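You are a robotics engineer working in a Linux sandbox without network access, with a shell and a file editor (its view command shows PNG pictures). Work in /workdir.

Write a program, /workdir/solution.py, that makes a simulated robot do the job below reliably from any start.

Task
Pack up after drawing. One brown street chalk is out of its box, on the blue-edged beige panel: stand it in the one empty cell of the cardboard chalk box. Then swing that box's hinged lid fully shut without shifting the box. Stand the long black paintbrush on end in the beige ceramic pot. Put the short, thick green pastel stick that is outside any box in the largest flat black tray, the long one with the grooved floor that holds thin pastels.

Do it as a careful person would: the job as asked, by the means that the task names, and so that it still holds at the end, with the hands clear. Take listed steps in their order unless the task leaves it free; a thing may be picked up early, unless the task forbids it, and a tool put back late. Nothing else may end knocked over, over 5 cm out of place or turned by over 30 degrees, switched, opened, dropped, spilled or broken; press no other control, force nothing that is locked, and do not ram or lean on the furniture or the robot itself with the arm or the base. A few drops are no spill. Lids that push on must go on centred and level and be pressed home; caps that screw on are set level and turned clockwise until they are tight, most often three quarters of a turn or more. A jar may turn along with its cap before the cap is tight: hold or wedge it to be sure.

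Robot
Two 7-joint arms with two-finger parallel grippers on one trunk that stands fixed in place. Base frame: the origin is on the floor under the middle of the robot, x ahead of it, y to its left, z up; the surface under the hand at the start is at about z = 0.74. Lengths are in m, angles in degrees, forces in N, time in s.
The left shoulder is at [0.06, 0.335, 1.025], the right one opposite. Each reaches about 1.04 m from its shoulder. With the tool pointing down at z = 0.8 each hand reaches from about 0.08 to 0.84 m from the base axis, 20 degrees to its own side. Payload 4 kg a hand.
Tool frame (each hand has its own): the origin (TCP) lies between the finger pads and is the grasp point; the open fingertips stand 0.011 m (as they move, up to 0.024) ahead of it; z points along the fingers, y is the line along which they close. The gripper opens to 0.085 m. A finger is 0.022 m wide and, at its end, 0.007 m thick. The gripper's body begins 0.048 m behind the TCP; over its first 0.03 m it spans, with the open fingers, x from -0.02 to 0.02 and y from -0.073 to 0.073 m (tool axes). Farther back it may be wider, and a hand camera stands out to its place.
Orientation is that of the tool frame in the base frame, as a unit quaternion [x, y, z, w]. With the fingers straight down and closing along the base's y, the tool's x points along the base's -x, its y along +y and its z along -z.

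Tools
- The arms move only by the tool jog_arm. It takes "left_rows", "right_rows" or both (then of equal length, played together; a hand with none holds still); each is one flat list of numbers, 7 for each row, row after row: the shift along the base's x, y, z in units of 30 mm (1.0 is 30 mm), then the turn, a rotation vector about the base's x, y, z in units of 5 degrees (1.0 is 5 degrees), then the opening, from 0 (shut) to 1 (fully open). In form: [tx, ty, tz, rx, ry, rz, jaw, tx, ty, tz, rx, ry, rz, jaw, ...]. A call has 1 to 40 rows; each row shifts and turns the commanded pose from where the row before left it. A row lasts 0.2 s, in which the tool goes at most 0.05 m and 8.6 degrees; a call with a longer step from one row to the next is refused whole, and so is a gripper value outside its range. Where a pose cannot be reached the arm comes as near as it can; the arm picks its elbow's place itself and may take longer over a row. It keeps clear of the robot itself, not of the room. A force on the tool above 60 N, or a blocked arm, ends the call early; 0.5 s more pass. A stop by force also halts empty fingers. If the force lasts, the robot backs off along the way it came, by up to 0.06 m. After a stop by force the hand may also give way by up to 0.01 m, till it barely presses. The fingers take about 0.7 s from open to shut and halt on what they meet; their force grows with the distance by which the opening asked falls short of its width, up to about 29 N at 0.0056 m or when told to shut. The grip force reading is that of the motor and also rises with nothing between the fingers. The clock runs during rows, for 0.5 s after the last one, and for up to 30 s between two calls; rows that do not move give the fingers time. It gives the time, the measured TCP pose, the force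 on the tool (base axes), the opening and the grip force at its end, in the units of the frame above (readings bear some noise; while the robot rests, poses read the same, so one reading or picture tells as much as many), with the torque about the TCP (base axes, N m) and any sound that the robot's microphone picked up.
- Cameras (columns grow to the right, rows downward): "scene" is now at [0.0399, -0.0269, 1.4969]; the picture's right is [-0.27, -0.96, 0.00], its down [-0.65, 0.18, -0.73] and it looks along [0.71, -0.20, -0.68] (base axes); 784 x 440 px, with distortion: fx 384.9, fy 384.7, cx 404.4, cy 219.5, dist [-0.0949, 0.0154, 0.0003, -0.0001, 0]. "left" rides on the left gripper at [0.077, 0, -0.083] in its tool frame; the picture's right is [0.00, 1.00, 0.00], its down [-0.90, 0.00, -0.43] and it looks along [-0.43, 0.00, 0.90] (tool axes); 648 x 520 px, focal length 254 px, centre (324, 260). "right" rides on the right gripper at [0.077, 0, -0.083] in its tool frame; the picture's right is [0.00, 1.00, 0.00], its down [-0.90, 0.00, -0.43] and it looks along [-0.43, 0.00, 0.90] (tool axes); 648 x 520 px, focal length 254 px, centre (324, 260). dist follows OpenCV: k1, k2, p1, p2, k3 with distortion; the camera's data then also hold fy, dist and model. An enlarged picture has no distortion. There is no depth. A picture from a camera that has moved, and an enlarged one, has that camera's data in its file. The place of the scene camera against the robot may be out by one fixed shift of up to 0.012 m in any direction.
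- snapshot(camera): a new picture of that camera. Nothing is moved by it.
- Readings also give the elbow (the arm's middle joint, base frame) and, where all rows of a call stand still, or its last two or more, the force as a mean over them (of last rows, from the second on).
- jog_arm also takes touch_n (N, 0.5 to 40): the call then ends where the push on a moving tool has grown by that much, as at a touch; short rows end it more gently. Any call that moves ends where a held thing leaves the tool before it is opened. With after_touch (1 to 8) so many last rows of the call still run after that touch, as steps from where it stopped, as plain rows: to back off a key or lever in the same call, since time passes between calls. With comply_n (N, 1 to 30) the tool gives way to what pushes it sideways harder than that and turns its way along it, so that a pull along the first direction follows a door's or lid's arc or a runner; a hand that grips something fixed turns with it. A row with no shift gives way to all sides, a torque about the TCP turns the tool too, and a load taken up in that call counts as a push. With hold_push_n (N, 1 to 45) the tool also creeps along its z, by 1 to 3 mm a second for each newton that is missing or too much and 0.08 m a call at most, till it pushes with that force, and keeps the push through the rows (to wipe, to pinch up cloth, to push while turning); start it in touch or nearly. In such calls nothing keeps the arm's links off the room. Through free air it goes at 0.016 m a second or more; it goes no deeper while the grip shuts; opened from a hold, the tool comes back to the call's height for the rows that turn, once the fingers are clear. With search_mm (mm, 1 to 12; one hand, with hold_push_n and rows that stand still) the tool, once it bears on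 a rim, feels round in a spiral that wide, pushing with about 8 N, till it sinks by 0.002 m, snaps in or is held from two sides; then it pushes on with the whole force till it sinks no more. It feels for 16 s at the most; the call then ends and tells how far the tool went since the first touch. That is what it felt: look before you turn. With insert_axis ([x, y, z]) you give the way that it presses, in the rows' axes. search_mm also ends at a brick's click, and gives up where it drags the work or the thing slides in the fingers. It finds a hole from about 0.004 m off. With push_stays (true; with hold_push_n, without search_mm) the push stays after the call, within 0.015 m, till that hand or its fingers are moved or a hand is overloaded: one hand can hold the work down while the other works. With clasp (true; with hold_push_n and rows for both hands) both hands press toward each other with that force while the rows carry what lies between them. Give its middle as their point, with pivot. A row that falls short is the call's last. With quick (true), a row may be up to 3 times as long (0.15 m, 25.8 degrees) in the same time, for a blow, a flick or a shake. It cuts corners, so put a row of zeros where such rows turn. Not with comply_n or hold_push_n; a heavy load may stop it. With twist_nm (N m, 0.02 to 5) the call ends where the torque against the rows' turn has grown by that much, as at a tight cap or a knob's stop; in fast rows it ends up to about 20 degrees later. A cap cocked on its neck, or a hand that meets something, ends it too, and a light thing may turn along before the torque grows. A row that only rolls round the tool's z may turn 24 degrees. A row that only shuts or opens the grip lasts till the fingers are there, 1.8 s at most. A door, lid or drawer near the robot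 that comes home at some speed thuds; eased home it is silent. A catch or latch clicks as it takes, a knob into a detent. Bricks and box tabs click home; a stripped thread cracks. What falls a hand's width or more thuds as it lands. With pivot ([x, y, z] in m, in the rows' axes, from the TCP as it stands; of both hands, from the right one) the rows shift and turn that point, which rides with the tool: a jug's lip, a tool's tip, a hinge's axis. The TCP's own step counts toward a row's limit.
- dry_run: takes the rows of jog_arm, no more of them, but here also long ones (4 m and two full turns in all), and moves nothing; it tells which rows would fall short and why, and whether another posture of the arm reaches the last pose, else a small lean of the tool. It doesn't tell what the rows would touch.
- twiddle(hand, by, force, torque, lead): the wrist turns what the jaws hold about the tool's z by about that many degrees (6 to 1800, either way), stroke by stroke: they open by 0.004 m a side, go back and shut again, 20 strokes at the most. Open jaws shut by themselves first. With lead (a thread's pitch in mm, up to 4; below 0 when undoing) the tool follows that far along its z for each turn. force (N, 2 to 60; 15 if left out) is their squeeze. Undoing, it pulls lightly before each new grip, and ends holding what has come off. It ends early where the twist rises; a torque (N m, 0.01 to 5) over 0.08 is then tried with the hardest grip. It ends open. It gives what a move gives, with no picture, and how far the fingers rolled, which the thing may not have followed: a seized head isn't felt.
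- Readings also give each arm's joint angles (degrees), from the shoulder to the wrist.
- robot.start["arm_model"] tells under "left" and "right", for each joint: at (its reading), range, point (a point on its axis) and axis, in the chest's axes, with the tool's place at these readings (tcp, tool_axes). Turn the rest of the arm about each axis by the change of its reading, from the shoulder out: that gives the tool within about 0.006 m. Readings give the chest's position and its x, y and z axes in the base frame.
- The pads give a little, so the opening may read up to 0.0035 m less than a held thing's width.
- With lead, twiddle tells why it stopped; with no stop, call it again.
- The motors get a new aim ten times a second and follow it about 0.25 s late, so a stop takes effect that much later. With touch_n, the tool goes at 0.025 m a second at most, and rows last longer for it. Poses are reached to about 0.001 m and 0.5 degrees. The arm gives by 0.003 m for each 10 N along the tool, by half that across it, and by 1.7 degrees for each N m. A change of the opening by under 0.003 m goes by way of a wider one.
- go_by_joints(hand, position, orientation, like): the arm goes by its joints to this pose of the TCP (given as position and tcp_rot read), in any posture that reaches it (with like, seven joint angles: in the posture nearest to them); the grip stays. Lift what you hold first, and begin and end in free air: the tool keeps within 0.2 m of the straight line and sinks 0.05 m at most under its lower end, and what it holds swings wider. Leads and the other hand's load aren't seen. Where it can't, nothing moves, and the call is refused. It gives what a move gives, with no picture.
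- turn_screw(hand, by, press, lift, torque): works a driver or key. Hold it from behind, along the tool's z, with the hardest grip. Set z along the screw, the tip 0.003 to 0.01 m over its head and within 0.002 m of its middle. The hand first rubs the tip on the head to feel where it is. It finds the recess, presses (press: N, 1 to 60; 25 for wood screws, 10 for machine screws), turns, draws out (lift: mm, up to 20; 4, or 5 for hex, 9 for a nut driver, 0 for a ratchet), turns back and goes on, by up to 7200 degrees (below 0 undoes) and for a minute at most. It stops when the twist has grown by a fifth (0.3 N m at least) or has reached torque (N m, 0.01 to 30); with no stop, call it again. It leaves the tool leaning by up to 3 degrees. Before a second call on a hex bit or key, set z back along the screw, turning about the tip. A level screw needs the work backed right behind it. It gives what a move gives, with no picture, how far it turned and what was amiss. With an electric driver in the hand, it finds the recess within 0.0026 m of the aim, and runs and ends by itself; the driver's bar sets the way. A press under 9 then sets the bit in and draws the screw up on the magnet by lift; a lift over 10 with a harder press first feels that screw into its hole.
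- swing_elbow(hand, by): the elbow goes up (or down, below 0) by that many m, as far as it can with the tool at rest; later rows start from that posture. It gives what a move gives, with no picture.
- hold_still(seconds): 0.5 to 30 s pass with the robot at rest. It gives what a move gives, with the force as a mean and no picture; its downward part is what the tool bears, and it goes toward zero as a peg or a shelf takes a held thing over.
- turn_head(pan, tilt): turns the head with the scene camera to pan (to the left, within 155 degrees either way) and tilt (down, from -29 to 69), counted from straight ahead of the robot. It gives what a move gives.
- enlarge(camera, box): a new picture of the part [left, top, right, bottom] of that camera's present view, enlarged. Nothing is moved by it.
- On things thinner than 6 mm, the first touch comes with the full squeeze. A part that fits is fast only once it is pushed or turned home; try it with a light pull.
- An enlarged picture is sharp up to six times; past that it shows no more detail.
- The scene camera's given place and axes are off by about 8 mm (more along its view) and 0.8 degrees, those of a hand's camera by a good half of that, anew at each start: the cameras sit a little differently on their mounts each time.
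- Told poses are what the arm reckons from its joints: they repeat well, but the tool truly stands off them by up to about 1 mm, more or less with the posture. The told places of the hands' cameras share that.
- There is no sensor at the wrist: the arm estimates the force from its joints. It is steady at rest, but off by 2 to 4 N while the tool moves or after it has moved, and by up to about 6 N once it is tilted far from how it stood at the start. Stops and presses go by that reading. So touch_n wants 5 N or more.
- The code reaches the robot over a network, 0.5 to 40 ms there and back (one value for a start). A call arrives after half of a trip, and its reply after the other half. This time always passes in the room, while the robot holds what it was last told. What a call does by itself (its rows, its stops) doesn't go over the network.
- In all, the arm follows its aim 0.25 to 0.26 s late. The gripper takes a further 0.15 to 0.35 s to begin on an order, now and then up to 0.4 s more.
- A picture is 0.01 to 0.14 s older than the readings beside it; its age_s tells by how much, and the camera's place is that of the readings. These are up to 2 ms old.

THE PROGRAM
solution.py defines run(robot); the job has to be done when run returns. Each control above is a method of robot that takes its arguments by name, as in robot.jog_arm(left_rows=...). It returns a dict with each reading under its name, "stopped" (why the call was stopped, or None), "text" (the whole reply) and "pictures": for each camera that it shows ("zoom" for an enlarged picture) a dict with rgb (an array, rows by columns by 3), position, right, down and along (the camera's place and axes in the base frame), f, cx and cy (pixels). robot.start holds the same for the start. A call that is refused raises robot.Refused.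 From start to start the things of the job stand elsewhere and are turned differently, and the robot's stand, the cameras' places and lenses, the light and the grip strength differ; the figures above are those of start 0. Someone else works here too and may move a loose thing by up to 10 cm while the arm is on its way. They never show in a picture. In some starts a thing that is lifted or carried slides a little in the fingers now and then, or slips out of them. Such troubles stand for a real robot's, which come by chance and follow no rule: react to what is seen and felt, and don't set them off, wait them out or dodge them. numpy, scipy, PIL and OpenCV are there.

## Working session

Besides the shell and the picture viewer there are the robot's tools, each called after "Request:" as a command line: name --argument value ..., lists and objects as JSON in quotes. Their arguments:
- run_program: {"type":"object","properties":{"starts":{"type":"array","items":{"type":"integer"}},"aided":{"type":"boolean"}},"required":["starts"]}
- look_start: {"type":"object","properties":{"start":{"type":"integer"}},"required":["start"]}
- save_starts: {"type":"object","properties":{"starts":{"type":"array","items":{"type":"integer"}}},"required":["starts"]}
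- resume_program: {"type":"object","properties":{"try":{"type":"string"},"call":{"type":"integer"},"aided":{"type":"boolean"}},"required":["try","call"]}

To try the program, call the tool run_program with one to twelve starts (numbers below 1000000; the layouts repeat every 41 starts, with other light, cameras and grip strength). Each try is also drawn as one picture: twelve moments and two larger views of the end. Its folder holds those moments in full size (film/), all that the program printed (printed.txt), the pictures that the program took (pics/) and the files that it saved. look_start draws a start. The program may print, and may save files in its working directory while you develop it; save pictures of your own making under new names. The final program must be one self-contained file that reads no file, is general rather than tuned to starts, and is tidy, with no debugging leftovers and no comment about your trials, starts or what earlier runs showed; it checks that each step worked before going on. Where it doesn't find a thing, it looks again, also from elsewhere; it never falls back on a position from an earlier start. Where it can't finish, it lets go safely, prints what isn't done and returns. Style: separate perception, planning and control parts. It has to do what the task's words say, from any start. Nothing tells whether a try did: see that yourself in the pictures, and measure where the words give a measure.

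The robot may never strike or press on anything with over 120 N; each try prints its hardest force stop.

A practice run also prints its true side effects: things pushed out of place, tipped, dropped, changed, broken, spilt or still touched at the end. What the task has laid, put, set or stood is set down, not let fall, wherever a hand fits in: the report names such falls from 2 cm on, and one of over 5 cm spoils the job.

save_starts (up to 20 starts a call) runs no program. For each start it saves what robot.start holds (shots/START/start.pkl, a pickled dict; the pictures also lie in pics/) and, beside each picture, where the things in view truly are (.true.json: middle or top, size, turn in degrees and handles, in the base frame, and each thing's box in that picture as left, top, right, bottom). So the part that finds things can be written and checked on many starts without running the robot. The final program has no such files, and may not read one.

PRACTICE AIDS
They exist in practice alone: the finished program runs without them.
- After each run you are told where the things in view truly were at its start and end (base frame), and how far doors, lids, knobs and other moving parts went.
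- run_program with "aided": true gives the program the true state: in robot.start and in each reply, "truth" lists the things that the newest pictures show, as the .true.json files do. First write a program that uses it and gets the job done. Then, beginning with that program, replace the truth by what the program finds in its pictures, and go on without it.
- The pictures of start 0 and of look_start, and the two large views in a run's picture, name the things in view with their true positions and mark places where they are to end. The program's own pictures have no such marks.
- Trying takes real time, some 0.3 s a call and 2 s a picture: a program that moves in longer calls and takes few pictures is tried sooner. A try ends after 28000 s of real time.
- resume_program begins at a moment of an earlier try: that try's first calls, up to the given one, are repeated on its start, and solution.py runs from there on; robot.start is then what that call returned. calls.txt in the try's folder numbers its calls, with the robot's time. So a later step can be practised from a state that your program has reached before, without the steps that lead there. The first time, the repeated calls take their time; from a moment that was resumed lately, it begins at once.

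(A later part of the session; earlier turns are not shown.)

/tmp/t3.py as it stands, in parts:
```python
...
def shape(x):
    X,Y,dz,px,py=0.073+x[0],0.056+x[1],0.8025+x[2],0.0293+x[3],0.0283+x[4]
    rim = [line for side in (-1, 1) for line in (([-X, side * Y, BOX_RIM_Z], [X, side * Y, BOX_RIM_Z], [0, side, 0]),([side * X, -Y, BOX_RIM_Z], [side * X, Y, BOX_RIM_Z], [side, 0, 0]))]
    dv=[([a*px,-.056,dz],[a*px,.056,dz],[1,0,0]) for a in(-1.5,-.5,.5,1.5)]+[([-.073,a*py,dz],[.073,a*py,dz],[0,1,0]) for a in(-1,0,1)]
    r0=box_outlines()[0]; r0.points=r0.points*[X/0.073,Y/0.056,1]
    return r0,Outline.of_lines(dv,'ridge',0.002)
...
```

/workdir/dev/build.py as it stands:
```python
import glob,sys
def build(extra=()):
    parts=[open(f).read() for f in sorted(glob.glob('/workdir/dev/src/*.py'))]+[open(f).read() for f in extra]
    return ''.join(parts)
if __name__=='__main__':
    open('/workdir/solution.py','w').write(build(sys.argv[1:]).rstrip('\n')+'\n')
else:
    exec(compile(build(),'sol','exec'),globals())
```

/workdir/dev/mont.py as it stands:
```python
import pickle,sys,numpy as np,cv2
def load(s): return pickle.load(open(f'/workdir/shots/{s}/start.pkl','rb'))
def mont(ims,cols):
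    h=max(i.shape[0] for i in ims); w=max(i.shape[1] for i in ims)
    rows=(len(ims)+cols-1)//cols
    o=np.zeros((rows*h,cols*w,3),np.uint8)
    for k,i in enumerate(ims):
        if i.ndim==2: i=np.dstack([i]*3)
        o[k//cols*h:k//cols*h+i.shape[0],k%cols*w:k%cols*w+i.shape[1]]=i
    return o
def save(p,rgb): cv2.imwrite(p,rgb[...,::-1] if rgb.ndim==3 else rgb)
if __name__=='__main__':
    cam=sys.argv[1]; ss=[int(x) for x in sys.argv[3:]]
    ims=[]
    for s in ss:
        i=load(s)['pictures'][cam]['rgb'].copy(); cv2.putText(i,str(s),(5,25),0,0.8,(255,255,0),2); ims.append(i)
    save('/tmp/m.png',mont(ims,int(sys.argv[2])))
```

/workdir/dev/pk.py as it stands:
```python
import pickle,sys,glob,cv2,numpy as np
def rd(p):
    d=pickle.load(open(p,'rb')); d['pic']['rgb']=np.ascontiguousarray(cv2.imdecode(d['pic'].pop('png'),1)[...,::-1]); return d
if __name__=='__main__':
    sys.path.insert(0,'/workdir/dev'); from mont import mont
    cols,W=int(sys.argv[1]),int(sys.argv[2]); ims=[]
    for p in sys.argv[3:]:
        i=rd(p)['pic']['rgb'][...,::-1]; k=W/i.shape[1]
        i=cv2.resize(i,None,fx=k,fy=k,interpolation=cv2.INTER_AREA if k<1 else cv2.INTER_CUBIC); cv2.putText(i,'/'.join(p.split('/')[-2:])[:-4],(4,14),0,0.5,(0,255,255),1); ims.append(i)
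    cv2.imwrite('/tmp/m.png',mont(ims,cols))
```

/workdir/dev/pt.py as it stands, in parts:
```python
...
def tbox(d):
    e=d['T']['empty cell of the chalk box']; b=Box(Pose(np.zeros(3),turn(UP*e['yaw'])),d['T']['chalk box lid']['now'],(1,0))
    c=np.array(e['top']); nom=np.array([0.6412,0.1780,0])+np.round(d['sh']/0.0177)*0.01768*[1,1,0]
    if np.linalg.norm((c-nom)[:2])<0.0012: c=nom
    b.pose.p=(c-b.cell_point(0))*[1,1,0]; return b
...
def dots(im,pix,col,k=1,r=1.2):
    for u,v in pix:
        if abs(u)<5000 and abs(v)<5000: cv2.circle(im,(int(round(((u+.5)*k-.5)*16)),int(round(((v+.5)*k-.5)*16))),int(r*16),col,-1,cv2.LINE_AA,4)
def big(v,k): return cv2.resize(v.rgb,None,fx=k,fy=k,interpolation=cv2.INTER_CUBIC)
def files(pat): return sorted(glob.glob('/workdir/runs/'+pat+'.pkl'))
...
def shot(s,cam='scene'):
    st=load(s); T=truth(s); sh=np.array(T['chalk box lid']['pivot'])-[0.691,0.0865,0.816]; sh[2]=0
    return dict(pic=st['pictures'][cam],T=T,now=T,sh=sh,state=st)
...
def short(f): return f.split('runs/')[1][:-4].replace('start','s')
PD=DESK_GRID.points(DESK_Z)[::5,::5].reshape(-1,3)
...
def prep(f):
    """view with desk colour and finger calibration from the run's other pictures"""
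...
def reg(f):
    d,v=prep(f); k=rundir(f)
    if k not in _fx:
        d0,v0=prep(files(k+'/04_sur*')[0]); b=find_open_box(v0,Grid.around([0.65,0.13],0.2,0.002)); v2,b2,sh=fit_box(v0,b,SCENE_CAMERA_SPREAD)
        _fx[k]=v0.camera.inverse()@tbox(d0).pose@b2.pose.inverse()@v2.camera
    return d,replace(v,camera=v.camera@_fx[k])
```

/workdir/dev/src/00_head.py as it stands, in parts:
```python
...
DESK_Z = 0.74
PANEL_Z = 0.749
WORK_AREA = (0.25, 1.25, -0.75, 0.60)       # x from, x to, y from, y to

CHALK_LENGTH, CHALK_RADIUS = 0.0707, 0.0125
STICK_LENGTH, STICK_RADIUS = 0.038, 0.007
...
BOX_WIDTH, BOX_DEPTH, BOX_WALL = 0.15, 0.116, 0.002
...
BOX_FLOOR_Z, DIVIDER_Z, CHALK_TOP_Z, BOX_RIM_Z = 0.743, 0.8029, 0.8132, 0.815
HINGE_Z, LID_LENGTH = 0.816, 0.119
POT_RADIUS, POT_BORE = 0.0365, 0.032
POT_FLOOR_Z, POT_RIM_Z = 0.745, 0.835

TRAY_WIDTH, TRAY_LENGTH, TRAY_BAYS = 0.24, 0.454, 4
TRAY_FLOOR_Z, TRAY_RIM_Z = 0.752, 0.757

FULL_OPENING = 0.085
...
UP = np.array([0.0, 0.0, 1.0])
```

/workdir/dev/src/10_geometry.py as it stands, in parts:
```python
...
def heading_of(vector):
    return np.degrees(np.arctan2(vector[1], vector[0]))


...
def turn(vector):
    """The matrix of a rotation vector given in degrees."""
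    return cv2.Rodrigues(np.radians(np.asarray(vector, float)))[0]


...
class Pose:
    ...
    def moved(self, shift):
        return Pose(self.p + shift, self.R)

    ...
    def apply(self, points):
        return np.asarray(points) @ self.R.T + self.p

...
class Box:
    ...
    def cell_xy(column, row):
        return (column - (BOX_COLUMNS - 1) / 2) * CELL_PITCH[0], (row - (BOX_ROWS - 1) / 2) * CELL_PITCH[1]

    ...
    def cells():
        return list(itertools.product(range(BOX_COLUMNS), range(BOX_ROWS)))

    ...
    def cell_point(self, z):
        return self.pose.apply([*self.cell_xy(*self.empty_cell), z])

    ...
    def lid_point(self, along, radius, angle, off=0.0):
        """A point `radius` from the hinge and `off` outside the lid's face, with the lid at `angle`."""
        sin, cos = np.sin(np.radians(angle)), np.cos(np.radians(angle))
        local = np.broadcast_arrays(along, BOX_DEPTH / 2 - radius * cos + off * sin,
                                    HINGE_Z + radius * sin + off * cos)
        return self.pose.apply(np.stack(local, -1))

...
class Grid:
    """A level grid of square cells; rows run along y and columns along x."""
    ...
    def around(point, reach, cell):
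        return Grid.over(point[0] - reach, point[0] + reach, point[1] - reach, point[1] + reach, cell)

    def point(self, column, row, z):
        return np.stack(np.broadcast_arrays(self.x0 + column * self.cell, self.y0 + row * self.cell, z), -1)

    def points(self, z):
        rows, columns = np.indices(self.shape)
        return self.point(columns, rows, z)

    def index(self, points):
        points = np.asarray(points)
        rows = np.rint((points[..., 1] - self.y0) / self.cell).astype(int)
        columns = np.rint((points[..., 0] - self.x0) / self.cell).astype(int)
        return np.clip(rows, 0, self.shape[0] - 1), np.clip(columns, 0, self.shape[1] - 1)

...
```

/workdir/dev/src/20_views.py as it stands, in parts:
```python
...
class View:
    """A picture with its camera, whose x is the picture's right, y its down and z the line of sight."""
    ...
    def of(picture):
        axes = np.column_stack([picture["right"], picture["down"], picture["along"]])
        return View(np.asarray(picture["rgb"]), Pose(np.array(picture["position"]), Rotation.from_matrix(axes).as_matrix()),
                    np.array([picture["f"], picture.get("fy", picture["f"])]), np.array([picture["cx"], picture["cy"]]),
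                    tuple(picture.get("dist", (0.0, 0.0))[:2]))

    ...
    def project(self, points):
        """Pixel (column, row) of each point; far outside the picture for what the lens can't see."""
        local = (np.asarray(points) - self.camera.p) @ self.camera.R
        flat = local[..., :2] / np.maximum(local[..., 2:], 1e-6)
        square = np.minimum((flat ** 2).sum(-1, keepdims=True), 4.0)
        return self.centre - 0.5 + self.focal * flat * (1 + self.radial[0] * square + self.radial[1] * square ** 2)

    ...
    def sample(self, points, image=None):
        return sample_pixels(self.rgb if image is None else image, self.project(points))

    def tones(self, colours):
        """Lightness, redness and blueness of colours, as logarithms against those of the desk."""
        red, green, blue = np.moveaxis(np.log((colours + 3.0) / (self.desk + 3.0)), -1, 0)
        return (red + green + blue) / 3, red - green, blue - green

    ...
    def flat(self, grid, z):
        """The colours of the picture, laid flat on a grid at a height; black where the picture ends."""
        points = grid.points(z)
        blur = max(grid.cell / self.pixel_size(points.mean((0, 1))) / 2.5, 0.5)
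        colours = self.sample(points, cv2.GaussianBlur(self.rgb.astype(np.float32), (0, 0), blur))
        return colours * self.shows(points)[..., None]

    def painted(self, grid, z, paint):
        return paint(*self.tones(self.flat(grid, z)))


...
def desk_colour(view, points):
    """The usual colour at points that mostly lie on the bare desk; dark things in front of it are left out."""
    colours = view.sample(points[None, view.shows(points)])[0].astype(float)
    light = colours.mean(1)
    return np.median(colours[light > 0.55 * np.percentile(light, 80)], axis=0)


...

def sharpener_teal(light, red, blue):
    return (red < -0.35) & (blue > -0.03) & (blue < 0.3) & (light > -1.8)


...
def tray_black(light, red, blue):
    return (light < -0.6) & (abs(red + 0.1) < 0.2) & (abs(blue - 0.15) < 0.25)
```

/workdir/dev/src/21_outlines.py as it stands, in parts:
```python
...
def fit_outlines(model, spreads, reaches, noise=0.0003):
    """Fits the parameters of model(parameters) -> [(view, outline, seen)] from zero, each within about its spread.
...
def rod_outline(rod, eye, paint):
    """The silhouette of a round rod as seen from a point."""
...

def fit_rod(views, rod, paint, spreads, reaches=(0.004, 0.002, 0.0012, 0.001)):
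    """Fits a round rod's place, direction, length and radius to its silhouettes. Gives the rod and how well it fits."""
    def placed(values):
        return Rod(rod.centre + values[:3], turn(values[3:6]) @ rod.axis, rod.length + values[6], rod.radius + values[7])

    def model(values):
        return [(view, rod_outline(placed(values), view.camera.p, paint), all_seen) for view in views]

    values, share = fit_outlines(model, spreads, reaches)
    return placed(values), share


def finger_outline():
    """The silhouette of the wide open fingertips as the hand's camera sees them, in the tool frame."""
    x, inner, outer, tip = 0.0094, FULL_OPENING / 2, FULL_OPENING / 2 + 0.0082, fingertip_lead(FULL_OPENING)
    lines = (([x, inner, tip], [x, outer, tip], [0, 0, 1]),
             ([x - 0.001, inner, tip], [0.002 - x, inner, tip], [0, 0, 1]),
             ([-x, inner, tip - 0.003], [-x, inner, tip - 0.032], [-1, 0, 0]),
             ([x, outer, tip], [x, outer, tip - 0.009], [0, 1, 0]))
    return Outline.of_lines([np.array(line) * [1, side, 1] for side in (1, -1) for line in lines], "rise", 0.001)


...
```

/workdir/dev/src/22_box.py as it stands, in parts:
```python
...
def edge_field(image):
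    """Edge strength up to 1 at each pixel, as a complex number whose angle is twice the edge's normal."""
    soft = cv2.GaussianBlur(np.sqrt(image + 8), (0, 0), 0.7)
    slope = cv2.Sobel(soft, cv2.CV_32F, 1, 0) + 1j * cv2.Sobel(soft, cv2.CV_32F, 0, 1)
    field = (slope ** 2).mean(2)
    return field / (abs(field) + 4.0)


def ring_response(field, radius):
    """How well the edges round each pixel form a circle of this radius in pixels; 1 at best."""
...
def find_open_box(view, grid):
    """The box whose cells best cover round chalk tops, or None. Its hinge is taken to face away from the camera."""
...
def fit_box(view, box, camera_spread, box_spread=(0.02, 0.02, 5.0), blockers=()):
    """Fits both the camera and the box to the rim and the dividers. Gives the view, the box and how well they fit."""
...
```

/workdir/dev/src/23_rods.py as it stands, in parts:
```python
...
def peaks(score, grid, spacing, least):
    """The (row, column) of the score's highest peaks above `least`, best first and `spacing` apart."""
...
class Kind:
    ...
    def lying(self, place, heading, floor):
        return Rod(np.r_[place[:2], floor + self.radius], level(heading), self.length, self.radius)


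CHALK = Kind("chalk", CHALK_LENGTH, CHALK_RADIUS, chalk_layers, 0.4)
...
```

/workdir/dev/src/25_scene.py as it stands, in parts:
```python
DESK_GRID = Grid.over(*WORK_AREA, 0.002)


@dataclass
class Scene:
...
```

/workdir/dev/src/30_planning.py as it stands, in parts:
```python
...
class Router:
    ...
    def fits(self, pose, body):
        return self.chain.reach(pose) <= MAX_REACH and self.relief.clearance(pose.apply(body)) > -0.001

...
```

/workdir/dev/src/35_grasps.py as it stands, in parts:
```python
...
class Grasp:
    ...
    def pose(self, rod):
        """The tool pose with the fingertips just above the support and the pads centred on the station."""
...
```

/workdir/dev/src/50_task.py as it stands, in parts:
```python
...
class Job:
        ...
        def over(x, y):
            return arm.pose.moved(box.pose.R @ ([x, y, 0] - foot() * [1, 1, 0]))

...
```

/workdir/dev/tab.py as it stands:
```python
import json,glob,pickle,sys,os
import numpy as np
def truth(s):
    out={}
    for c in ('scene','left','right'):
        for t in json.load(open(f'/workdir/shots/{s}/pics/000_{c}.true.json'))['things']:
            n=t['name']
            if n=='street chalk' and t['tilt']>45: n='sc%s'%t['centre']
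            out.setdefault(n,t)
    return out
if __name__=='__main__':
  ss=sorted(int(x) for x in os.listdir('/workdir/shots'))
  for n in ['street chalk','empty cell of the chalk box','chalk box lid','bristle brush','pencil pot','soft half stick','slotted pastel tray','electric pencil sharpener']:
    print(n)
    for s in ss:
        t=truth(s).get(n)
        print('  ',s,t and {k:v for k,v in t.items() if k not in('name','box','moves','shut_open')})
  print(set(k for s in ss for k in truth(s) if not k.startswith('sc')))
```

View /tmp/m.png

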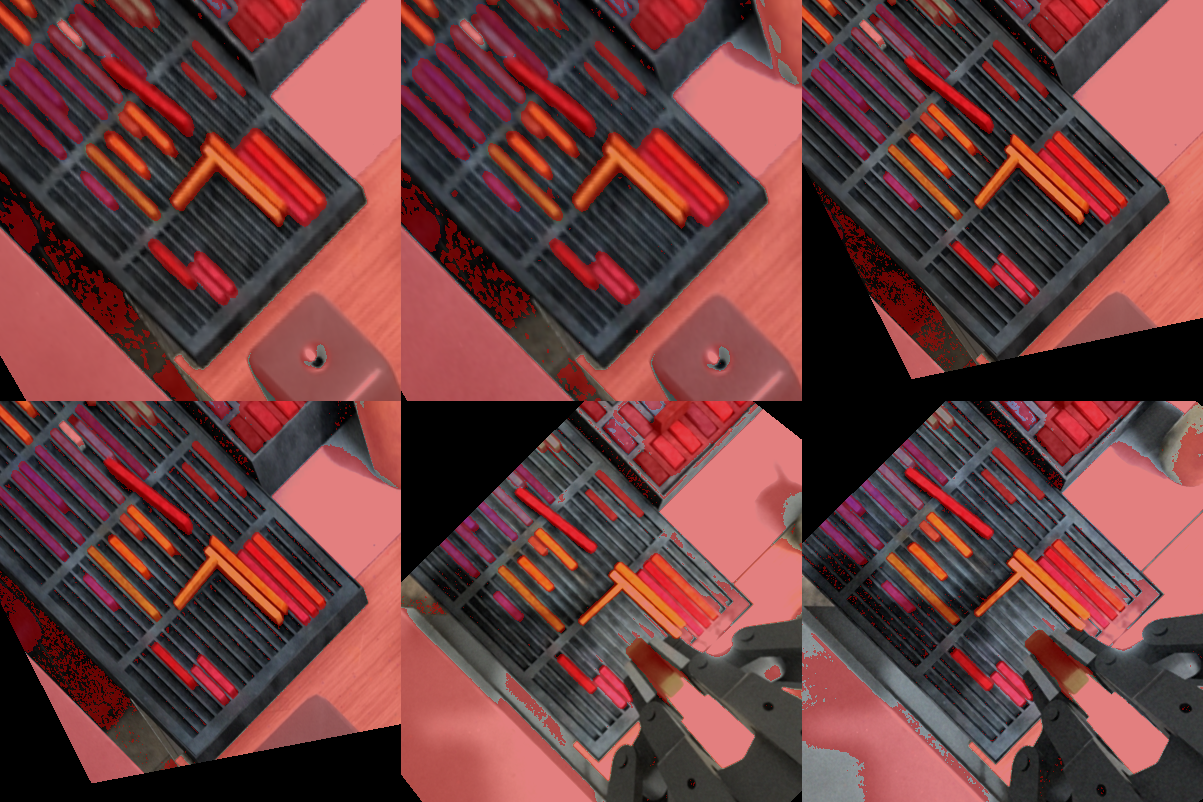

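```bash
cd /workdir/dev; python3 - <<'E'
p='src/23_rods.py'; s=open(p).read()
s+='''def measure_chalk(view, guess):
    """Fits the lying chalk's silhouette from close by; its size in the picture tells what it lies on."""
    seen, share = fit_rod([view], guess, [0.01] * 3 + [0.01, 0.01, 6], (0.005, 0.003, 0.002, 0.0012, 0.001))
    if share < 0.5:
        return None
    return CHALK.lying(seen.centre, heading_of(seen.axis), min((DESK_Z, PANEL_Z), key=lambda z: abs(seen.foot_z - z)))


'''
open(p,'w').write(s)
p='src/21_outlines.py'; s=open(p).read()
a=s.index('def fit_rod'); b=s.index('def finger_outline')
s=s[:a]+'''def fit_chalk(views, chalk, spreads, reaches):
    """Fits the chalk's place and direction to its silhouettes. Gives the chalk and how well it fits."""
    def placed(values):
        return replace(chalk, centre=chalk.centre + values[:3], axis=turn(values[3:]) @ chalk.axis)

    def model(values):
        seen = replace(placed(values), length=CHALK_LENGTH - 2 * CHALK_BEVEL, radius=CHALK_RADIUS + 0.0001)
        return [(view, rod_outline(seen, view.camera.p, chalk_brown), all_seen) for view in views]

    values, share = fit_outlines(model, spreads, reaches)
    return placed(values), share


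'''+s[b:]
open(p,'w').write(s)
import re
p='src/23_rods.py'; s=open(p).read(); open(p,'w').write(s.replace('fit_rod(','fit_chalk('))
p='src/00_head.py'; s=open(p).read()
s=s.replace("CHALK_LENGTH, CHALK_RADIUS = 0.0707, 0.0125","CHALK_LENGTH, CHALK_RADIUS, CHALK_BEVEL = 0.0707, 0.0125, 0.0008")
s=s.replace('''TRAY_WIDTH, TRAY_LENGTH, TRAY_BAYS = 0.24, 0.454, 4
TRAY_FLOOR_Z, TRAY_RIM_Z = 0.752, 0.757
''','''BOWL_RADIUS, BOWL_RIM_Z = 0.076, 0.80
SHARPENER_RADIUS, SHARPENER_TOP_Z = 0.062, 0.862
BOTTLE_RADIUS, BOTTLE_TOP_Z = 0.06, 1.0
TRAY_FLOOR_Z = 0.752
''')
open(p,'w').write(s)
p='src/22_box.py'; s=open(p).read()
s+='''def chalk_tops(view, box):
    """For each cell of the box, how well a chalk's round top shows in it; about 0.5 and more where there is one."""
    grid = Grid.around(box.middle, 0.11, 0.0008)
    rings = ring_response(edge_field(view.flat(grid, CHALK_TOP_Z)), (CHALK_RADIUS - CHALK_BEVEL / 2) / grid.cell)
    rings = cv2.dilate(rings, grid.disc(0.0025))
    return {cell: float(rings[grid.index(box.pose.apply([*Box.cell_xy(*cell), 0]))]) for cell in Box.cells()}


'''
open(p,'w').write(s)
E
cat > src/24_desk.py <<'E'
# ======================================================================================
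# Perception: the desk and what stands on it
# ======================================================================================

DESK_GRID = Grid.over(*WORK_AREA, 0.002)


def largest_blob(mask):
    labels, count = ndimage.label(mask)
    return labels == 1 + np.bincount(labels.ravel(), minlength=2)[1:].argmax()


def convex_cover(mask):
    cover = np.zeros(mask.shape, np.uint8)
    if mask.any():
        cv2.fillConvexPoly(cover, cv2.convexHull(cv2.findNonZero(mask.astype(np.uint8))), 1)
    return cover > 0


def room_in(mask, grid):
    """How far each cell of a mask is from the nearest cell outside it."""
    return ndimage.distance_transform_edt(np.pad(mask, 1))[1:-1, 1:-1] * grid.cell


def bare_desk(view):
    """The cells of the desk grid where the wood is seen."""
    wood = cv2.medianBlur(view.painted(DESK_GRID, DESK_Z, desk_wood).astype(np.uint8), 5) > 0
    return wood & convex_cover(largest_blob(wood))


def beside_box(view, box, grid, z):
    """The cells of the grid that the box and its lid don't hide."""
    corners = box.corners(0.004)
    lid = box.lid_point(np.array([-0.52, 0.52]) * BOX_WIDTH, LID_LENGTH, box.lid_angle)
    outline = view.project(np.vstack([corners, corners - UP * (BOX_RIM_Z - DESK_Z), lid]))
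    free = np.ones(view.rgb.shape[:2], np.uint8)
    cv2.fillConvexPoly(free, cv2.convexHull(np.rint(np.clip(outline, -3000, 3000)).astype(np.int32)), 0)
    return view.sample(grid.points(z), free) > 0


def find_pot(view, grid):
    """The middle of the pot's rim: two rings, one in the other, round a beige inside. None if it isn't seen."""
    colours = view.flat(grid, POT_RIM_Z)
    field = edge_field(colours)
    disc = grid.disc(POT_BORE - 0.004).astype(np.float32)
    beige = cv2.filter2D(pot_beige(*view.tones(colours)).astype(np.float32), -1, disc / disc.sum())
    score = (ring_response(field, POT_RADIUS / grid.cell) + ring_response(field, POT_BORE / grid.cell)) / 2 * np.minimum(2 * beige, 1)
    global SCORE
    SCORE = [round(float(score[k]), 2) for k in itertools.islice(peaks(score, grid, 0.05, 0), 2)]
    return next((grid.point(column, row, POT_RIM_Z) for row, column in peaks(score, grid, POT_RADIUS, 0.35)), None)


def find_bowl(view):
    score = ring_response(edge_field(view.flat(DESK_GRID, BOWL_RIM_Z)), BOWL_RADIUS / DESK_GRID.cell)
    global SCORE
    SCORE = [round(float(score[k]), 2) for k in itertools.islice(peaks(score, DESK_GRID, 0.05, 0), 2)]
    return next((DESK_GRID.point(column, row, BOWL_RIM_Z) for row, column in peaks(score, DESK_GRID, BOWL_RADIUS, 0.5)), None)


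def find_upright(view, paint, top):
    """The middle of the largest thing of one colour that reaches from the desk up to `top`, or None."""
    masks = [cv2.morphologyEx(view.painted(DESK_GRID, z, paint).astype(np.uint8), cv2.MORPH_OPEN, DESK_GRID.disc(0.002))
             for z in (DESK_Z + 0.01, top)]
    footprint = np.logical_and(*(convex_cover(largest_blob(mask)) for mask in masks))
    if footprint.sum() * DESK_GRID.cell ** 2 < 0.025 ** 2:
        return None
    return DESK_GRID.points(top)[footprint].mean(0)


def black_patches(view, allowed):
    """The middles of the largest black patches at the height of a tray's floor."""
    black = cv2.medianBlur(view.painted(DESK_GRID, TRAY_FLOOR_Z, tray_black).astype(np.uint8), 5)
    room = room_in((black > 0) & allowed, DESK_GRID)
    return [DESK_GRID.point(column, row, TRAY_FLOOR_Z) for row, column in itertools.islice(peaks(room, DESK_GRID, 0.1, 0.018), 6)]


def free_grooves(view, grid):
    """Where the black floor shows close parallel grooves with nothing in them, and the grooves' heading."""
    light, red, blue = view.tones(view.flat(grid, TRAY_FLOOR_Z))
    black = cv2.medianBlur(tray_black(light, red, blue).astype(np.uint8), 5) > 0
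    fine = cv2.GaussianBlur(light, (0, 0), 0.0007 / grid.cell) - cv2.GaussianBlur(light, (0, 0), 0.003 / grid.cell)
    field = (np.gradient(fine, axis=1) + 1j * np.gradient(fine, axis=0)) ** 2
    field *= black / (abs(field) + 1e-4)
    grain = np.angle(field.sum())
    parallel = cv2.GaussianBlur(np.real(field * np.exp(-1j * grain)), (0, 0), 0.004 / grid.cell)
    global SCORE
    SCORE = parallel
    return black & (parallel > 0.5), np.degrees(grain) / 2 + 90


E
python3 - <<'E'
p='/workdir/dev/src/25_scene.py'; s=open(p).read()
s=s.replace("DESK_GRID = Grid.over(*WORK_AREA, 0.002)\n\n\n","").lstrip('\n'); open(p,'w').write(s)
p='/workdir/dev/src/20_views.py'; s=open(p).read()
s=s.replace('''def sharpener_teal''','''def pot_beige(light, red, blue):
    return (red > -0.07) & (red < 0.2) & (blue > -0.4) & (blue < 0.07) & (light > -1.6)


def sharpener_teal''')
open(p,'w').write(s)
E
cat > t.py <<'E'
from pt import *
items=[(f'shot{s}',shot(s)) for s in range(0,30,2)]+[(short(f),rd(f)) for f in files('01[23]*/03_survey*')]
ims=[]
for n,d in items:
    v=View.of(d['pic']); v.desk=desk_colour(v,PD); out=n[:6].ljust(7); sh=d['sh']*[1,1,0]
    b=find_open_box(v,DESK_GRID); e=b.pose.p-sh-[0.6505,0.1275,0]; out+=f'box{(e[:2]*1000).round()} {heading_of(b.back):.0f}'
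    v.camera=v.camera.moved(-e)
    p=find_pot(v,DESK_GRID); out+=f" pot{B.SCORE}{p is not None and ((p-d['T']['pencil pot']['centre'])[:2]*1000).round()}"
    p=find_bowl(v); out+=f" bowl{B.SCORE}{p is not None and ((p-sh-[0.802,-0.156,0])[:2]*1000).round()}"
    p=find_upright(v,sharpener_teal,0.855); out+=f" sharp{p is not None and ((p-sh-[0.601,-0.297,0])[:2]*1000).round()}"
    p=find_upright(v,bottle_blue,0.85); out+=f" bottle{p is not None and ((p-sh)[:2]*1000).round()}"
    if 'shot' not in n:
        P=DESK_GRID.points(0.75); al=np.minimum(*(np.linalg.norm(P-[0.06,y,1.025],axis=-1) for y in(-.335,.335)))<0.98
        out+='\n    '+str([(q-sh)[:2].round(2).tolist() for q in black_patches(v,al)])
    print(out,flush=True)
for f in files('01[23]*/07_tile*'):
    d,v=reg(f) if 'start2' not in f else prep(f); g=Grid.around(np.array([0.83,-0.43,0])+d['sh']*[1,1,0],0.14,0.001); m,h=free_grooves(v,g); r=room_in(m,g); k=np.unravel_index(r.argmax(),r.shape)
    print(round(h),r.max().round(3),g.point(k[1],k[0],0)-d['sh']*[1,1,0]); ims.append(np.dstack([np.clip(B.SCORE,0,1)*255,m*128,v.flat(g,0.752)[...,0]]).astype(np.uint8))
save('/tmp/m.png',mont(ims,4))
for f in files('013*[135]/*box_left*')+files('013*[135]/05_tile*'):
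    d,v=reg(f) if 'scene' in f else prep(f); v,b,share=fit_box(v,tbox(d),[0.001]*3+[0.3]*3); t=chalk_tops(v,b)
    print(short(f),round(share,2),((b.cell_point(0)-tbox(d).cell_point(0))*1000).round(1),round(t[1,0],2),[(c,round(t[c],2)) for c in sorted(t,key=t.get)[:3]])
E
python3 t.py
```

```text
shot0  box[-18. -13.] -44 pot[0.61, 0.35][3. 4.] bowl[0.8, 0.49][0. 4.] sharp[6. 5.] bottleFalse
shot2  box[-18. -15.] -44 pot[0.34, 0.32]False bowl[0.37, 0.37]False sharp[4. 7.] bottle[1222.  231.]
shot4  box[-14. -12.] -44 pot[0.62, 0.4][-8.  3.] bowl[0.76, 0.52][-8.  5.] sharp[5. 7.] bottleFalse
shot6  box[-36.  -2.] -44 pot[0.69, 0.35][ 5. 19.] bowl[0.52, 0.36][ 2. 11.] sharp[10.  9.] bottle[1215.  246.]
shot8  box[17.  0.] -44 pot[0.55, 0.36][ 24. -10.] bowl[0.79, 0.5][10. -7.] sharp[  9. -12.] bottleFalse
shot10 box[  2. -10.] -44 pot[0.68, 0.39][ 3. -3.] bowl[0.76, 0.55][-4.  1.] sharp[4. 0.] bottleFalse
shot12 box[10. -9.] -44 pot[0.41, 0.39][-53. 790.] bowl[0.58, 0.4][-2.  4.] sharp[6. 4.] bottleFalse
shot14 box[-12.  -1.] -44 pot[0.69, 0.36][3. 8.] bowl[0.79, 0.42][-2.  9.] sharp[ 3. 11.] bottleFalse
shot16 box[-22.  -6.] -44 pot[0.37, 0.33][  4. 758.] bowl[0.36, 0.33]False sharp[ 1. 10.] bottle[1216.  232.]
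shot18 box[-16. -12.] -44 pot[0.66, 0.37][2. 9.] bowl[0.8, 0.42][-2.  9.] sharp[16.  6.] bottleFalse
shot20 box[-17. -15.] -44 pot[0.59, 0.32][ 7. 10.] bowl[0.79, 0.41][ 2. 11.] sharp[6. 9.] bottleFalse
shot22 box[-22. -14.] -44 pot[0.74, 0.39][-2. 13.] bowl[0.72, 0.51][-2. 11.] sharp[ 8. 15.] bottle[1215.  238.]
shot24 box[-4.  6.] -44 pot[0.68, 0.4][-4.  5.] bowl[0.5, 0.38]False sharp[ 1. 13.] bottleFalse
shot26 box[-0. -1.] -44 pot[0.37, 0.37][-12. 718.] bowl[0.43, 0.42]False sharp[0. 3.] bottle[1225.  236.]
shot28 box[-7.  6.] -44 pot[0.64, 0.41][ 2. -2.] bowl[0.82, 0.53][-2.  2.] sharp[1. 3.] bottleFalse
012_s0 box[-16. -16.] -44 pot[0.63, 0.34][3. 6.] bowl[0.81, 0.48][-2.  6.] sharp[7. 9.] bottle[1220.  237.]
    [[0.31, 0.53], [0.31, 0.43], [0.3, 0.33], [0.88, -0.7], [0.29, 0.19], [0.82, -0.15]]
013_s1 box[ -4. -10.] -44 pot[0.67, 0.36][-2.  5.] bowl[0.78, 0.48][-2.  8.] sharp[ 6. 12.] bottle[1220.  238.]
    [[0.31, 0.48], [0.38, 0.16], [0.87, -0.7], [0.82, -0.15], [0.8, -0.53], [0.8, -0.39]]
013_s2 box[-16. -16.] -44 pot[0.63, 0.31][2. 1.] bowl[0.8, 0.45][-4.  4.] sharp[7. 5.] bottle[1223.  231.]
    [[0.89, -0.68], [0.82, -0.16], [0.39, 0.16], [0.28, -0.21], [0.8, -0.39], [0.28, 0.57]]
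013_s3 box[-13.   7.] -44 pot[0.55, 0.39][2. 4.] bowl[0.81, 0.52][-2.  7.] sharp[7. 6.] bottleFalse
    [[0.36, 0.19], [0.26, -0.21], [0.25, 0.58], [0.82, -0.15], [0.67, 0.45], [0.25, -0.11]]
013_s4 box[-12. -12.] -44 pot[0.62, 0.36][-8.  3.] bowl[0.76, 0.5][-8.  6.] sharp[5. 7.] bottle[1221.  226.]
    [[0.31, 0.54], [0.3, 0.44], [0.85, -0.71], [0.29, 0.34], [0.81, -0.16], [0.72, -0.48]]
013_s5 box[ 8. 19.] -44 pot[0.59, 0.34][12. -5.] bowl[0.77, 0.5][ 4. -0.] sharp[-1.  2.] bottleFalse
    [[0.31, 0.54], [0.29, 0.44], [0.82, -0.16], [0.8, -0.4], [0.73, -0.49], [0.86, -0.6]]
013_s6 box[-34.   1.] -44 pot[0.72, 0.34][ 5. 19.] bowl[0.67, 0.5][ 4. 12.] sharp[17. 11.] bottle[1215.  249.]
    [[0.33, 0.52], [0.32, 0.39], [0.32, 0.18], [0.31, 0.28], [0.3, 0.08], [0.88, -0.71]]
133 0.035 [ 0.823 -0.424  0.   ]
134 0.035 [ 0.825 -0.424  0.   ]
133 0.034 [ 0.813 -0.444  0.   ]
133 0.035 [ 0.825 -0.426  0.   ]
132 0.034 [ 0.824 -0.425  0.   ]
134 0.035 [ 0.836 -0.434  0.   ]
132 0.035 [ 0.824 -0.425  0.   ]
('013_start1', 'left') share 0.94 [ 2.1 -2.1  7.6]
013_s1/08_box_left 0.9 [-0.7  0.7  0. ] 0.38 [((1, 0), 0.38), ((4, 0), 0.39), ((2, 0), 0.65)]
013_s1/09_box_leftZ 0.94 [-0.7  0.9  0. ] 0.36 [((1, 0), 0.36), ((4, 0), 0.44), ((2, 0), 0.7)]
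013_s1/24_box_left 0.82 [-1.3  0.3  0. ] 0.68 [((4, 0), 0.44), ((3, 0), 0.62), ((2, 0), 0.63)]
013_s1/25_box_leftZ 0.93 [-1.   0.4  0. ] 0.72 [((4, 0), 0.47), ((2, 0), 0.68), ((1, 0), 0.72)]
('013_start3', 'left') share 0.9 [7.1 2.7 5.9]
013_s3/08_box_left 0.92 [0.3 1.  0. ] 0.39 [((1, 0), 0.39), ((4, 0), 0.45), ((2, 0), 0.72)]
013_s3/09_box_leftZ 0.96 [0.1 0.7 0. ] 0.39 [((1, 0), 0.39), ((4, 0), 0.44), ((2, 0), 0.73)]
013_s3/24_box_left 0.89 [-0.3  0.5  0. ] 0.71 [((4, 0), 0.45), ((3, 0), 0.65), ((2, 0), 0.69)]
013_s3/25_box_leftZ 0.94 [-0.2  0.6  0. ] 0.69 [((4, 0), 0.47), ((1, 0), 0.69), ((2, 0), 0.72)]
('013_start5', 'left') share 0.92 [ 1.1  0.5 -4.7]
013_s5/08_box_left 0.82 [-0.6  0.4  0. ] 0.37 [((1, 0), 0.37), ((4, 0), 0.41), ((2, 0), 0.63)]
013_s5/09_box_leftZ 0.91 [-0.8  0.1  0. ] 0.38 [((1, 0), 0.38), ((4, 0), 0.39), ((2, 0), 0.68)]
013_s5/24_box_left 0.78 [-0.7 -0.9  0. ] 0.65 [((4, 0), 0.42), ((1, 0), 0.65), ((2, 0), 0.68)]
013_s5/25_box_leftZ 0.89 [-0.2 -0.6  0. ] 0.69 [((4, 0), 0.45), ((2, 0), 0.64), ((1, 0), 0.69)]
013_s1/05_tile_sceneZ 0.98 [-2.5  0.5  0. ] 0.28 [((1, 0), 0.28), ((4, 0), 0.53), ((2, 0), 0.76)]
013_s3/05_tile_sceneZ 0.97 [-3.   0.5  0. ] 0.24 [((1, 0), 0.24), ((4, 0), 0.53), ((2, 0), 0.77)]
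013_s5/05_tile_sceneZ 0.95 [-3.5 -1.4  0. ] 0.3 [((1, 0), 0.3), ((4, 0), 0.49), ((2, 0), 0.75)]
```

View /tmp/m.png

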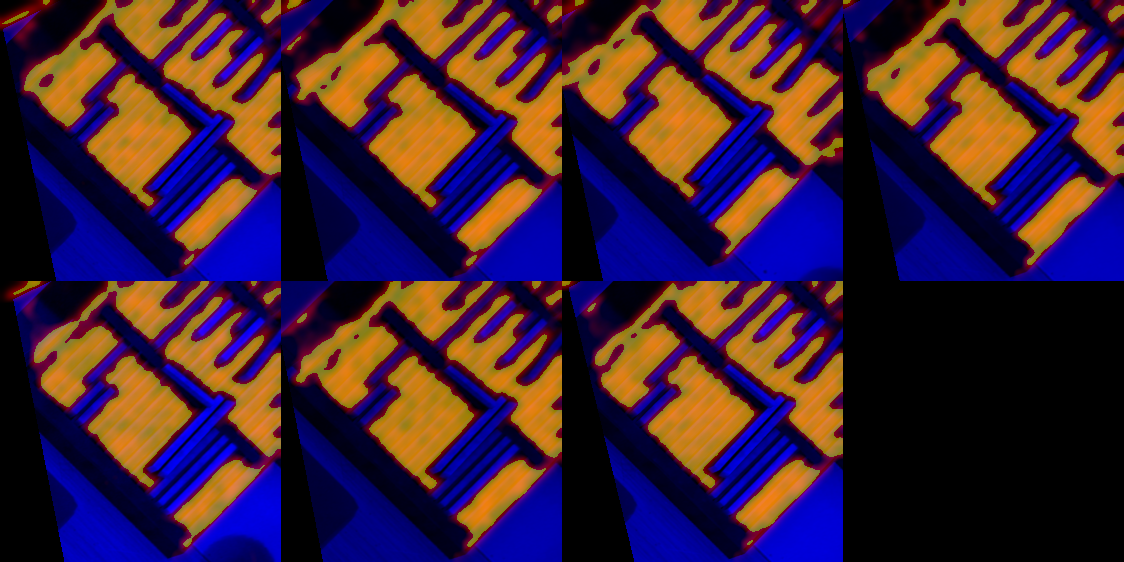

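```bash
cd /workdir/dev; cat > t.py <<'E'
from pt import *
def ring2(field, radius, heading):
    ticks = np.arange(-int(radius) - 3, int(radius) + 4)
    offset = ticks + 1j * ticks[:, None]
    weight = np.exp(-(abs(offset) - radius) ** 2 / 1.5)*np.sin(2*(np.angle(offset)-np.radians(heading)))**4
    kernel = weight / weight.sum() * np.exp(2j * np.angle(offset))
    return sum(cv2.filter2D(part(field).astype(np.float32), -1, part(kernel).astype(np.float32)) for part in (np.real, np.imag))
def tops(view,box):
    grid = Grid.around(box.middle, 0.11, 0.0008)
    c=view.flat(grid, CHALK_TOP_Z)
    rings = ring2(edge_field(c*3), (CHALK_RADIUS - CHALK_BEVEL / 2) / grid.cell,heading_of(box.back))
    rings = cv2.dilate(rings, grid.disc(0.002))
    return {cell: float(rings[grid.index(box.pose.apply([*Box.cell_xy(*cell), 0]))]) for cell in Box.cells()}
for f in files('01[23]*[013456]/*box_leftZ*')+files('01[23]*[013456]/05_tile*'):
    d,v=reg(f) if 'scene' in f else prep(f); v,b,share=fit_box(v,tbox(d),[0.001]*3+[0.3]*3); t=tops(v,b)
    print(short(f),round(share,2),round(t[1,0],2),[(c,round(t[c],2)) for c in sorted(t,key=t.get)[:3]])
P=DESK_GRID.points(0.75); al=np.minimum(*(np.linalg.norm(P-[0.06,y,1.025],axis=-1) for y in(-.335,.335)))<1.0
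for f in files('01[23]*/03_survey*'):
    d,v=prep(f); l,r,b=v.tones(v.flat(DESK_GRID,TRAY_FLOOR_Z))
    black,vivid=(cv2.GaussianBlur(m.astype(np.float32),(0,0),0.035/0.002) for m in (tray_black(l,r,b),(np.hypot(r,b)>0.45)&(l>-1.2)))
    sc=black*np.minimum(vivid/0.05,1)*al
    print([(float(sc[k].round(2)),*(DESK_GRID.point(k[1],k[0],0)-d['sh'])[:2].round(2).tolist()) for k in itertools.islice(peaks(sc,DESK_GRID,0.15,0.25),6)])
E
python3 t.py | grep -v share
```

```text
012_s0/09_box_leftZ 0.95 0.23 [((1, 0), 0.23), ((4, 0), 0.63), ((2, 0), 0.75)]
012_s0/25_box_leftZ 0.93 0.85 [((4, 0), 0.62), ((1, 3), 0.79), ((2, 0), 0.82)]
013_s1/09_box_leftZ 0.94 0.23 [((1, 0), 0.23), ((4, 0), 0.61), ((2, 0), 0.73)]
013_s1/25_box_leftZ 0.93 0.83 [((4, 0), 0.63), ((2, 0), 0.83), ((3, 2), 0.83)]
013_s3/09_box_leftZ 0.96 0.27 [((1, 0), 0.27), ((4, 0), 0.57), ((2, 0), 0.74)]
013_s3/25_box_leftZ 0.94 0.82 [((4, 0), 0.64), ((3, 0), 0.77), ((2, 0), 0.79)]
013_s4/09_box_leftZ 0.97 0.24 [((1, 0), 0.24), ((4, 0), 0.64), ((2, 0), 0.78)]
013_s4/25_box_leftZ 0.93 0.84 [((4, 0), 0.64), ((3, 0), 0.83), ((2, 0), 0.83)]
013_s5/09_box_leftZ 0.91 0.26 [((1, 0), 0.26), ((4, 0), 0.53), ((2, 0), 0.72)]
013_s5/25_box_leftZ 0.89 0.86 [((4, 0), 0.62), ((3, 0), 0.8), ((2, 0), 0.83)]
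013_s6/09_box_leftZ 0.94 0.23 [((1, 0), 0.23), ((4, 0), 0.53), ((2, 0), 0.76)]
013_s6/25_box_leftZ 0.93 0.82 [((4, 0), 0.67), ((1, 0), 0.82), ((2, 0), 0.82)]
012_s0/05_tile_sceneZ 0.97 0.07 [((1, 0), 0.07), ((4, 0), 0.52), ((2, 0), 0.7)]
013_s1/05_tile_sceneZ 0.98 0.04 [((1, 0), 0.04), ((4, 0), 0.53), ((2, 0), 0.76)]
013_s3/05_tile_sceneZ 0.97 -0.01 [((1, 0), -0.01), ((4, 0), 0.5), ((2, 0), 0.75)]
013_s4/05_tile_sceneZ 0.99 0.09 [((1, 0), 0.09), ((4, 0), 0.5), ((2, 0), 0.78)]
013_s5/05_tile_sceneZ 0.95 0.04 [((1, 0), 0.04), ((4, 0), 0.51), ((2, 0), 0.73)]
013_s6/05_tile_sceneZ 0.98 0.09 [((1, 0), 0.09), ((4, 0), 0.41), ((2, 0), 0.71)]
[(0.8100000023841858, 0.9, -0.69), (0.7300000190734863, 1.0, -0.47), (0.7200000286102295, 0.8, -0.55), (0.6399999856948853, 0.79, -0.4), (0.5099999904632568, 0.57, -0.36), (0.3499999940395355, 1.02, -0.32)]
[(0.7900000214576721, 0.91, -0.67), (0.7699999809265137, 0.81, -0.55), (0.75, 1.0, -0.46), (0.6700000166893005, 0.8, -0.4), (0.5699999928474426, 0.58, -0.36), (0.41999998688697815, 0.25, -0.4)]
[(0.8299999833106995, 0.89, -0.68), (0.7599999904632568, 0.99, -0.47), (0.7400000095367432, 0.8, -0.56), (0.6700000166893005, 0.78, -0.41), (0.5600000023841858, 0.57, -0.37), (0.33000001311302185, 1.02, -0.32)]
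[(0.8100000023841858, 0.89, -0.65), (0.7799999713897705, 0.98, -0.43), (0.7599999904632568, 0.8, -0.53), (0.6600000262260437, 0.79, -0.38), (0.5699999928474426, 0.21, -0.37), (0.5600000023841858, 0.57, -0.34)]
[(0.800000011920929, 0.88, -0.68), (0.7699999809265137, 0.72, -0.49), (0.75, 0.98, -0.46), (0.5799999833106995, 0.58, -0.37), (0.5, 0.8, -0.37), (0.3499999940395355, 1.02, -0.32)]
[(0.7599999904632568, 1.01, -0.44), (0.7599999904632568, 0.82, -0.53), (0.7599999904632568, 0.91, -0.65), (0.6899999976158142, 0.81, -0.38), (0.5799999833106995, 0.59, -0.34), (0.36000001430511475, 0.25, -0.37)]
[(0.8199999928474426, 0.89, -0.65), (0.75, 0.79, -0.51), (0.7400000095367432, 0.99, -0.44), (0.6100000143051147, 0.78, -0.36), (0.550000011920929, 0.56, -0.34), (0.47999998927116394, 1.01, -0.29)]
```

```bash
cd /workdir/dev; cat > t.py <<'E'
from pt import *
ims=[]
for s in ('012_start0','013_start1','013_start3','013_start5'):
    fs=files(s+'/*survey_sceneZ')
    d,v=reg(fs[-1]); b=tbox(d); k=4; im=big(v,k)
    pts=[b.lid_point(np.linspace(-.5,.5,20)*BOX_WIDTH,r,0.0) for r in (0,LID_LENGTH)]+[b.lid_point(x*BOX_WIDTH,np.linspace(0,LID_LENGTH,16),0.0) for x in(-.5,.5)]
    dots(im,v.project(np.vstack(pts)),(255,0,0),k,1); c=(v.project(b.middle)*k).astype(int); ims.append(im[c[1]-200:c[1]+260,c[0]-260:c[0]+220])
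for s in ('012_start0','013_start1','013_start3','013_start5'):
    d,v=reg(files(s+'/*survey_sceneZ')[-1]); p=np.array(d['T']['pencil pot']['centre']); k=6; im=cv2.copyMakeBorder(big(v,k),400,400,400,400,0); c=(v.project(p+UP*0.05)*k).astype(int)+400; ims.append(im[c[1]-260:c[1]+200,c[0]-240:c[0]+240])
save('/tmp/m.png',mont(ims,4))
E
python3 t.py
```

```text
(no output)
```

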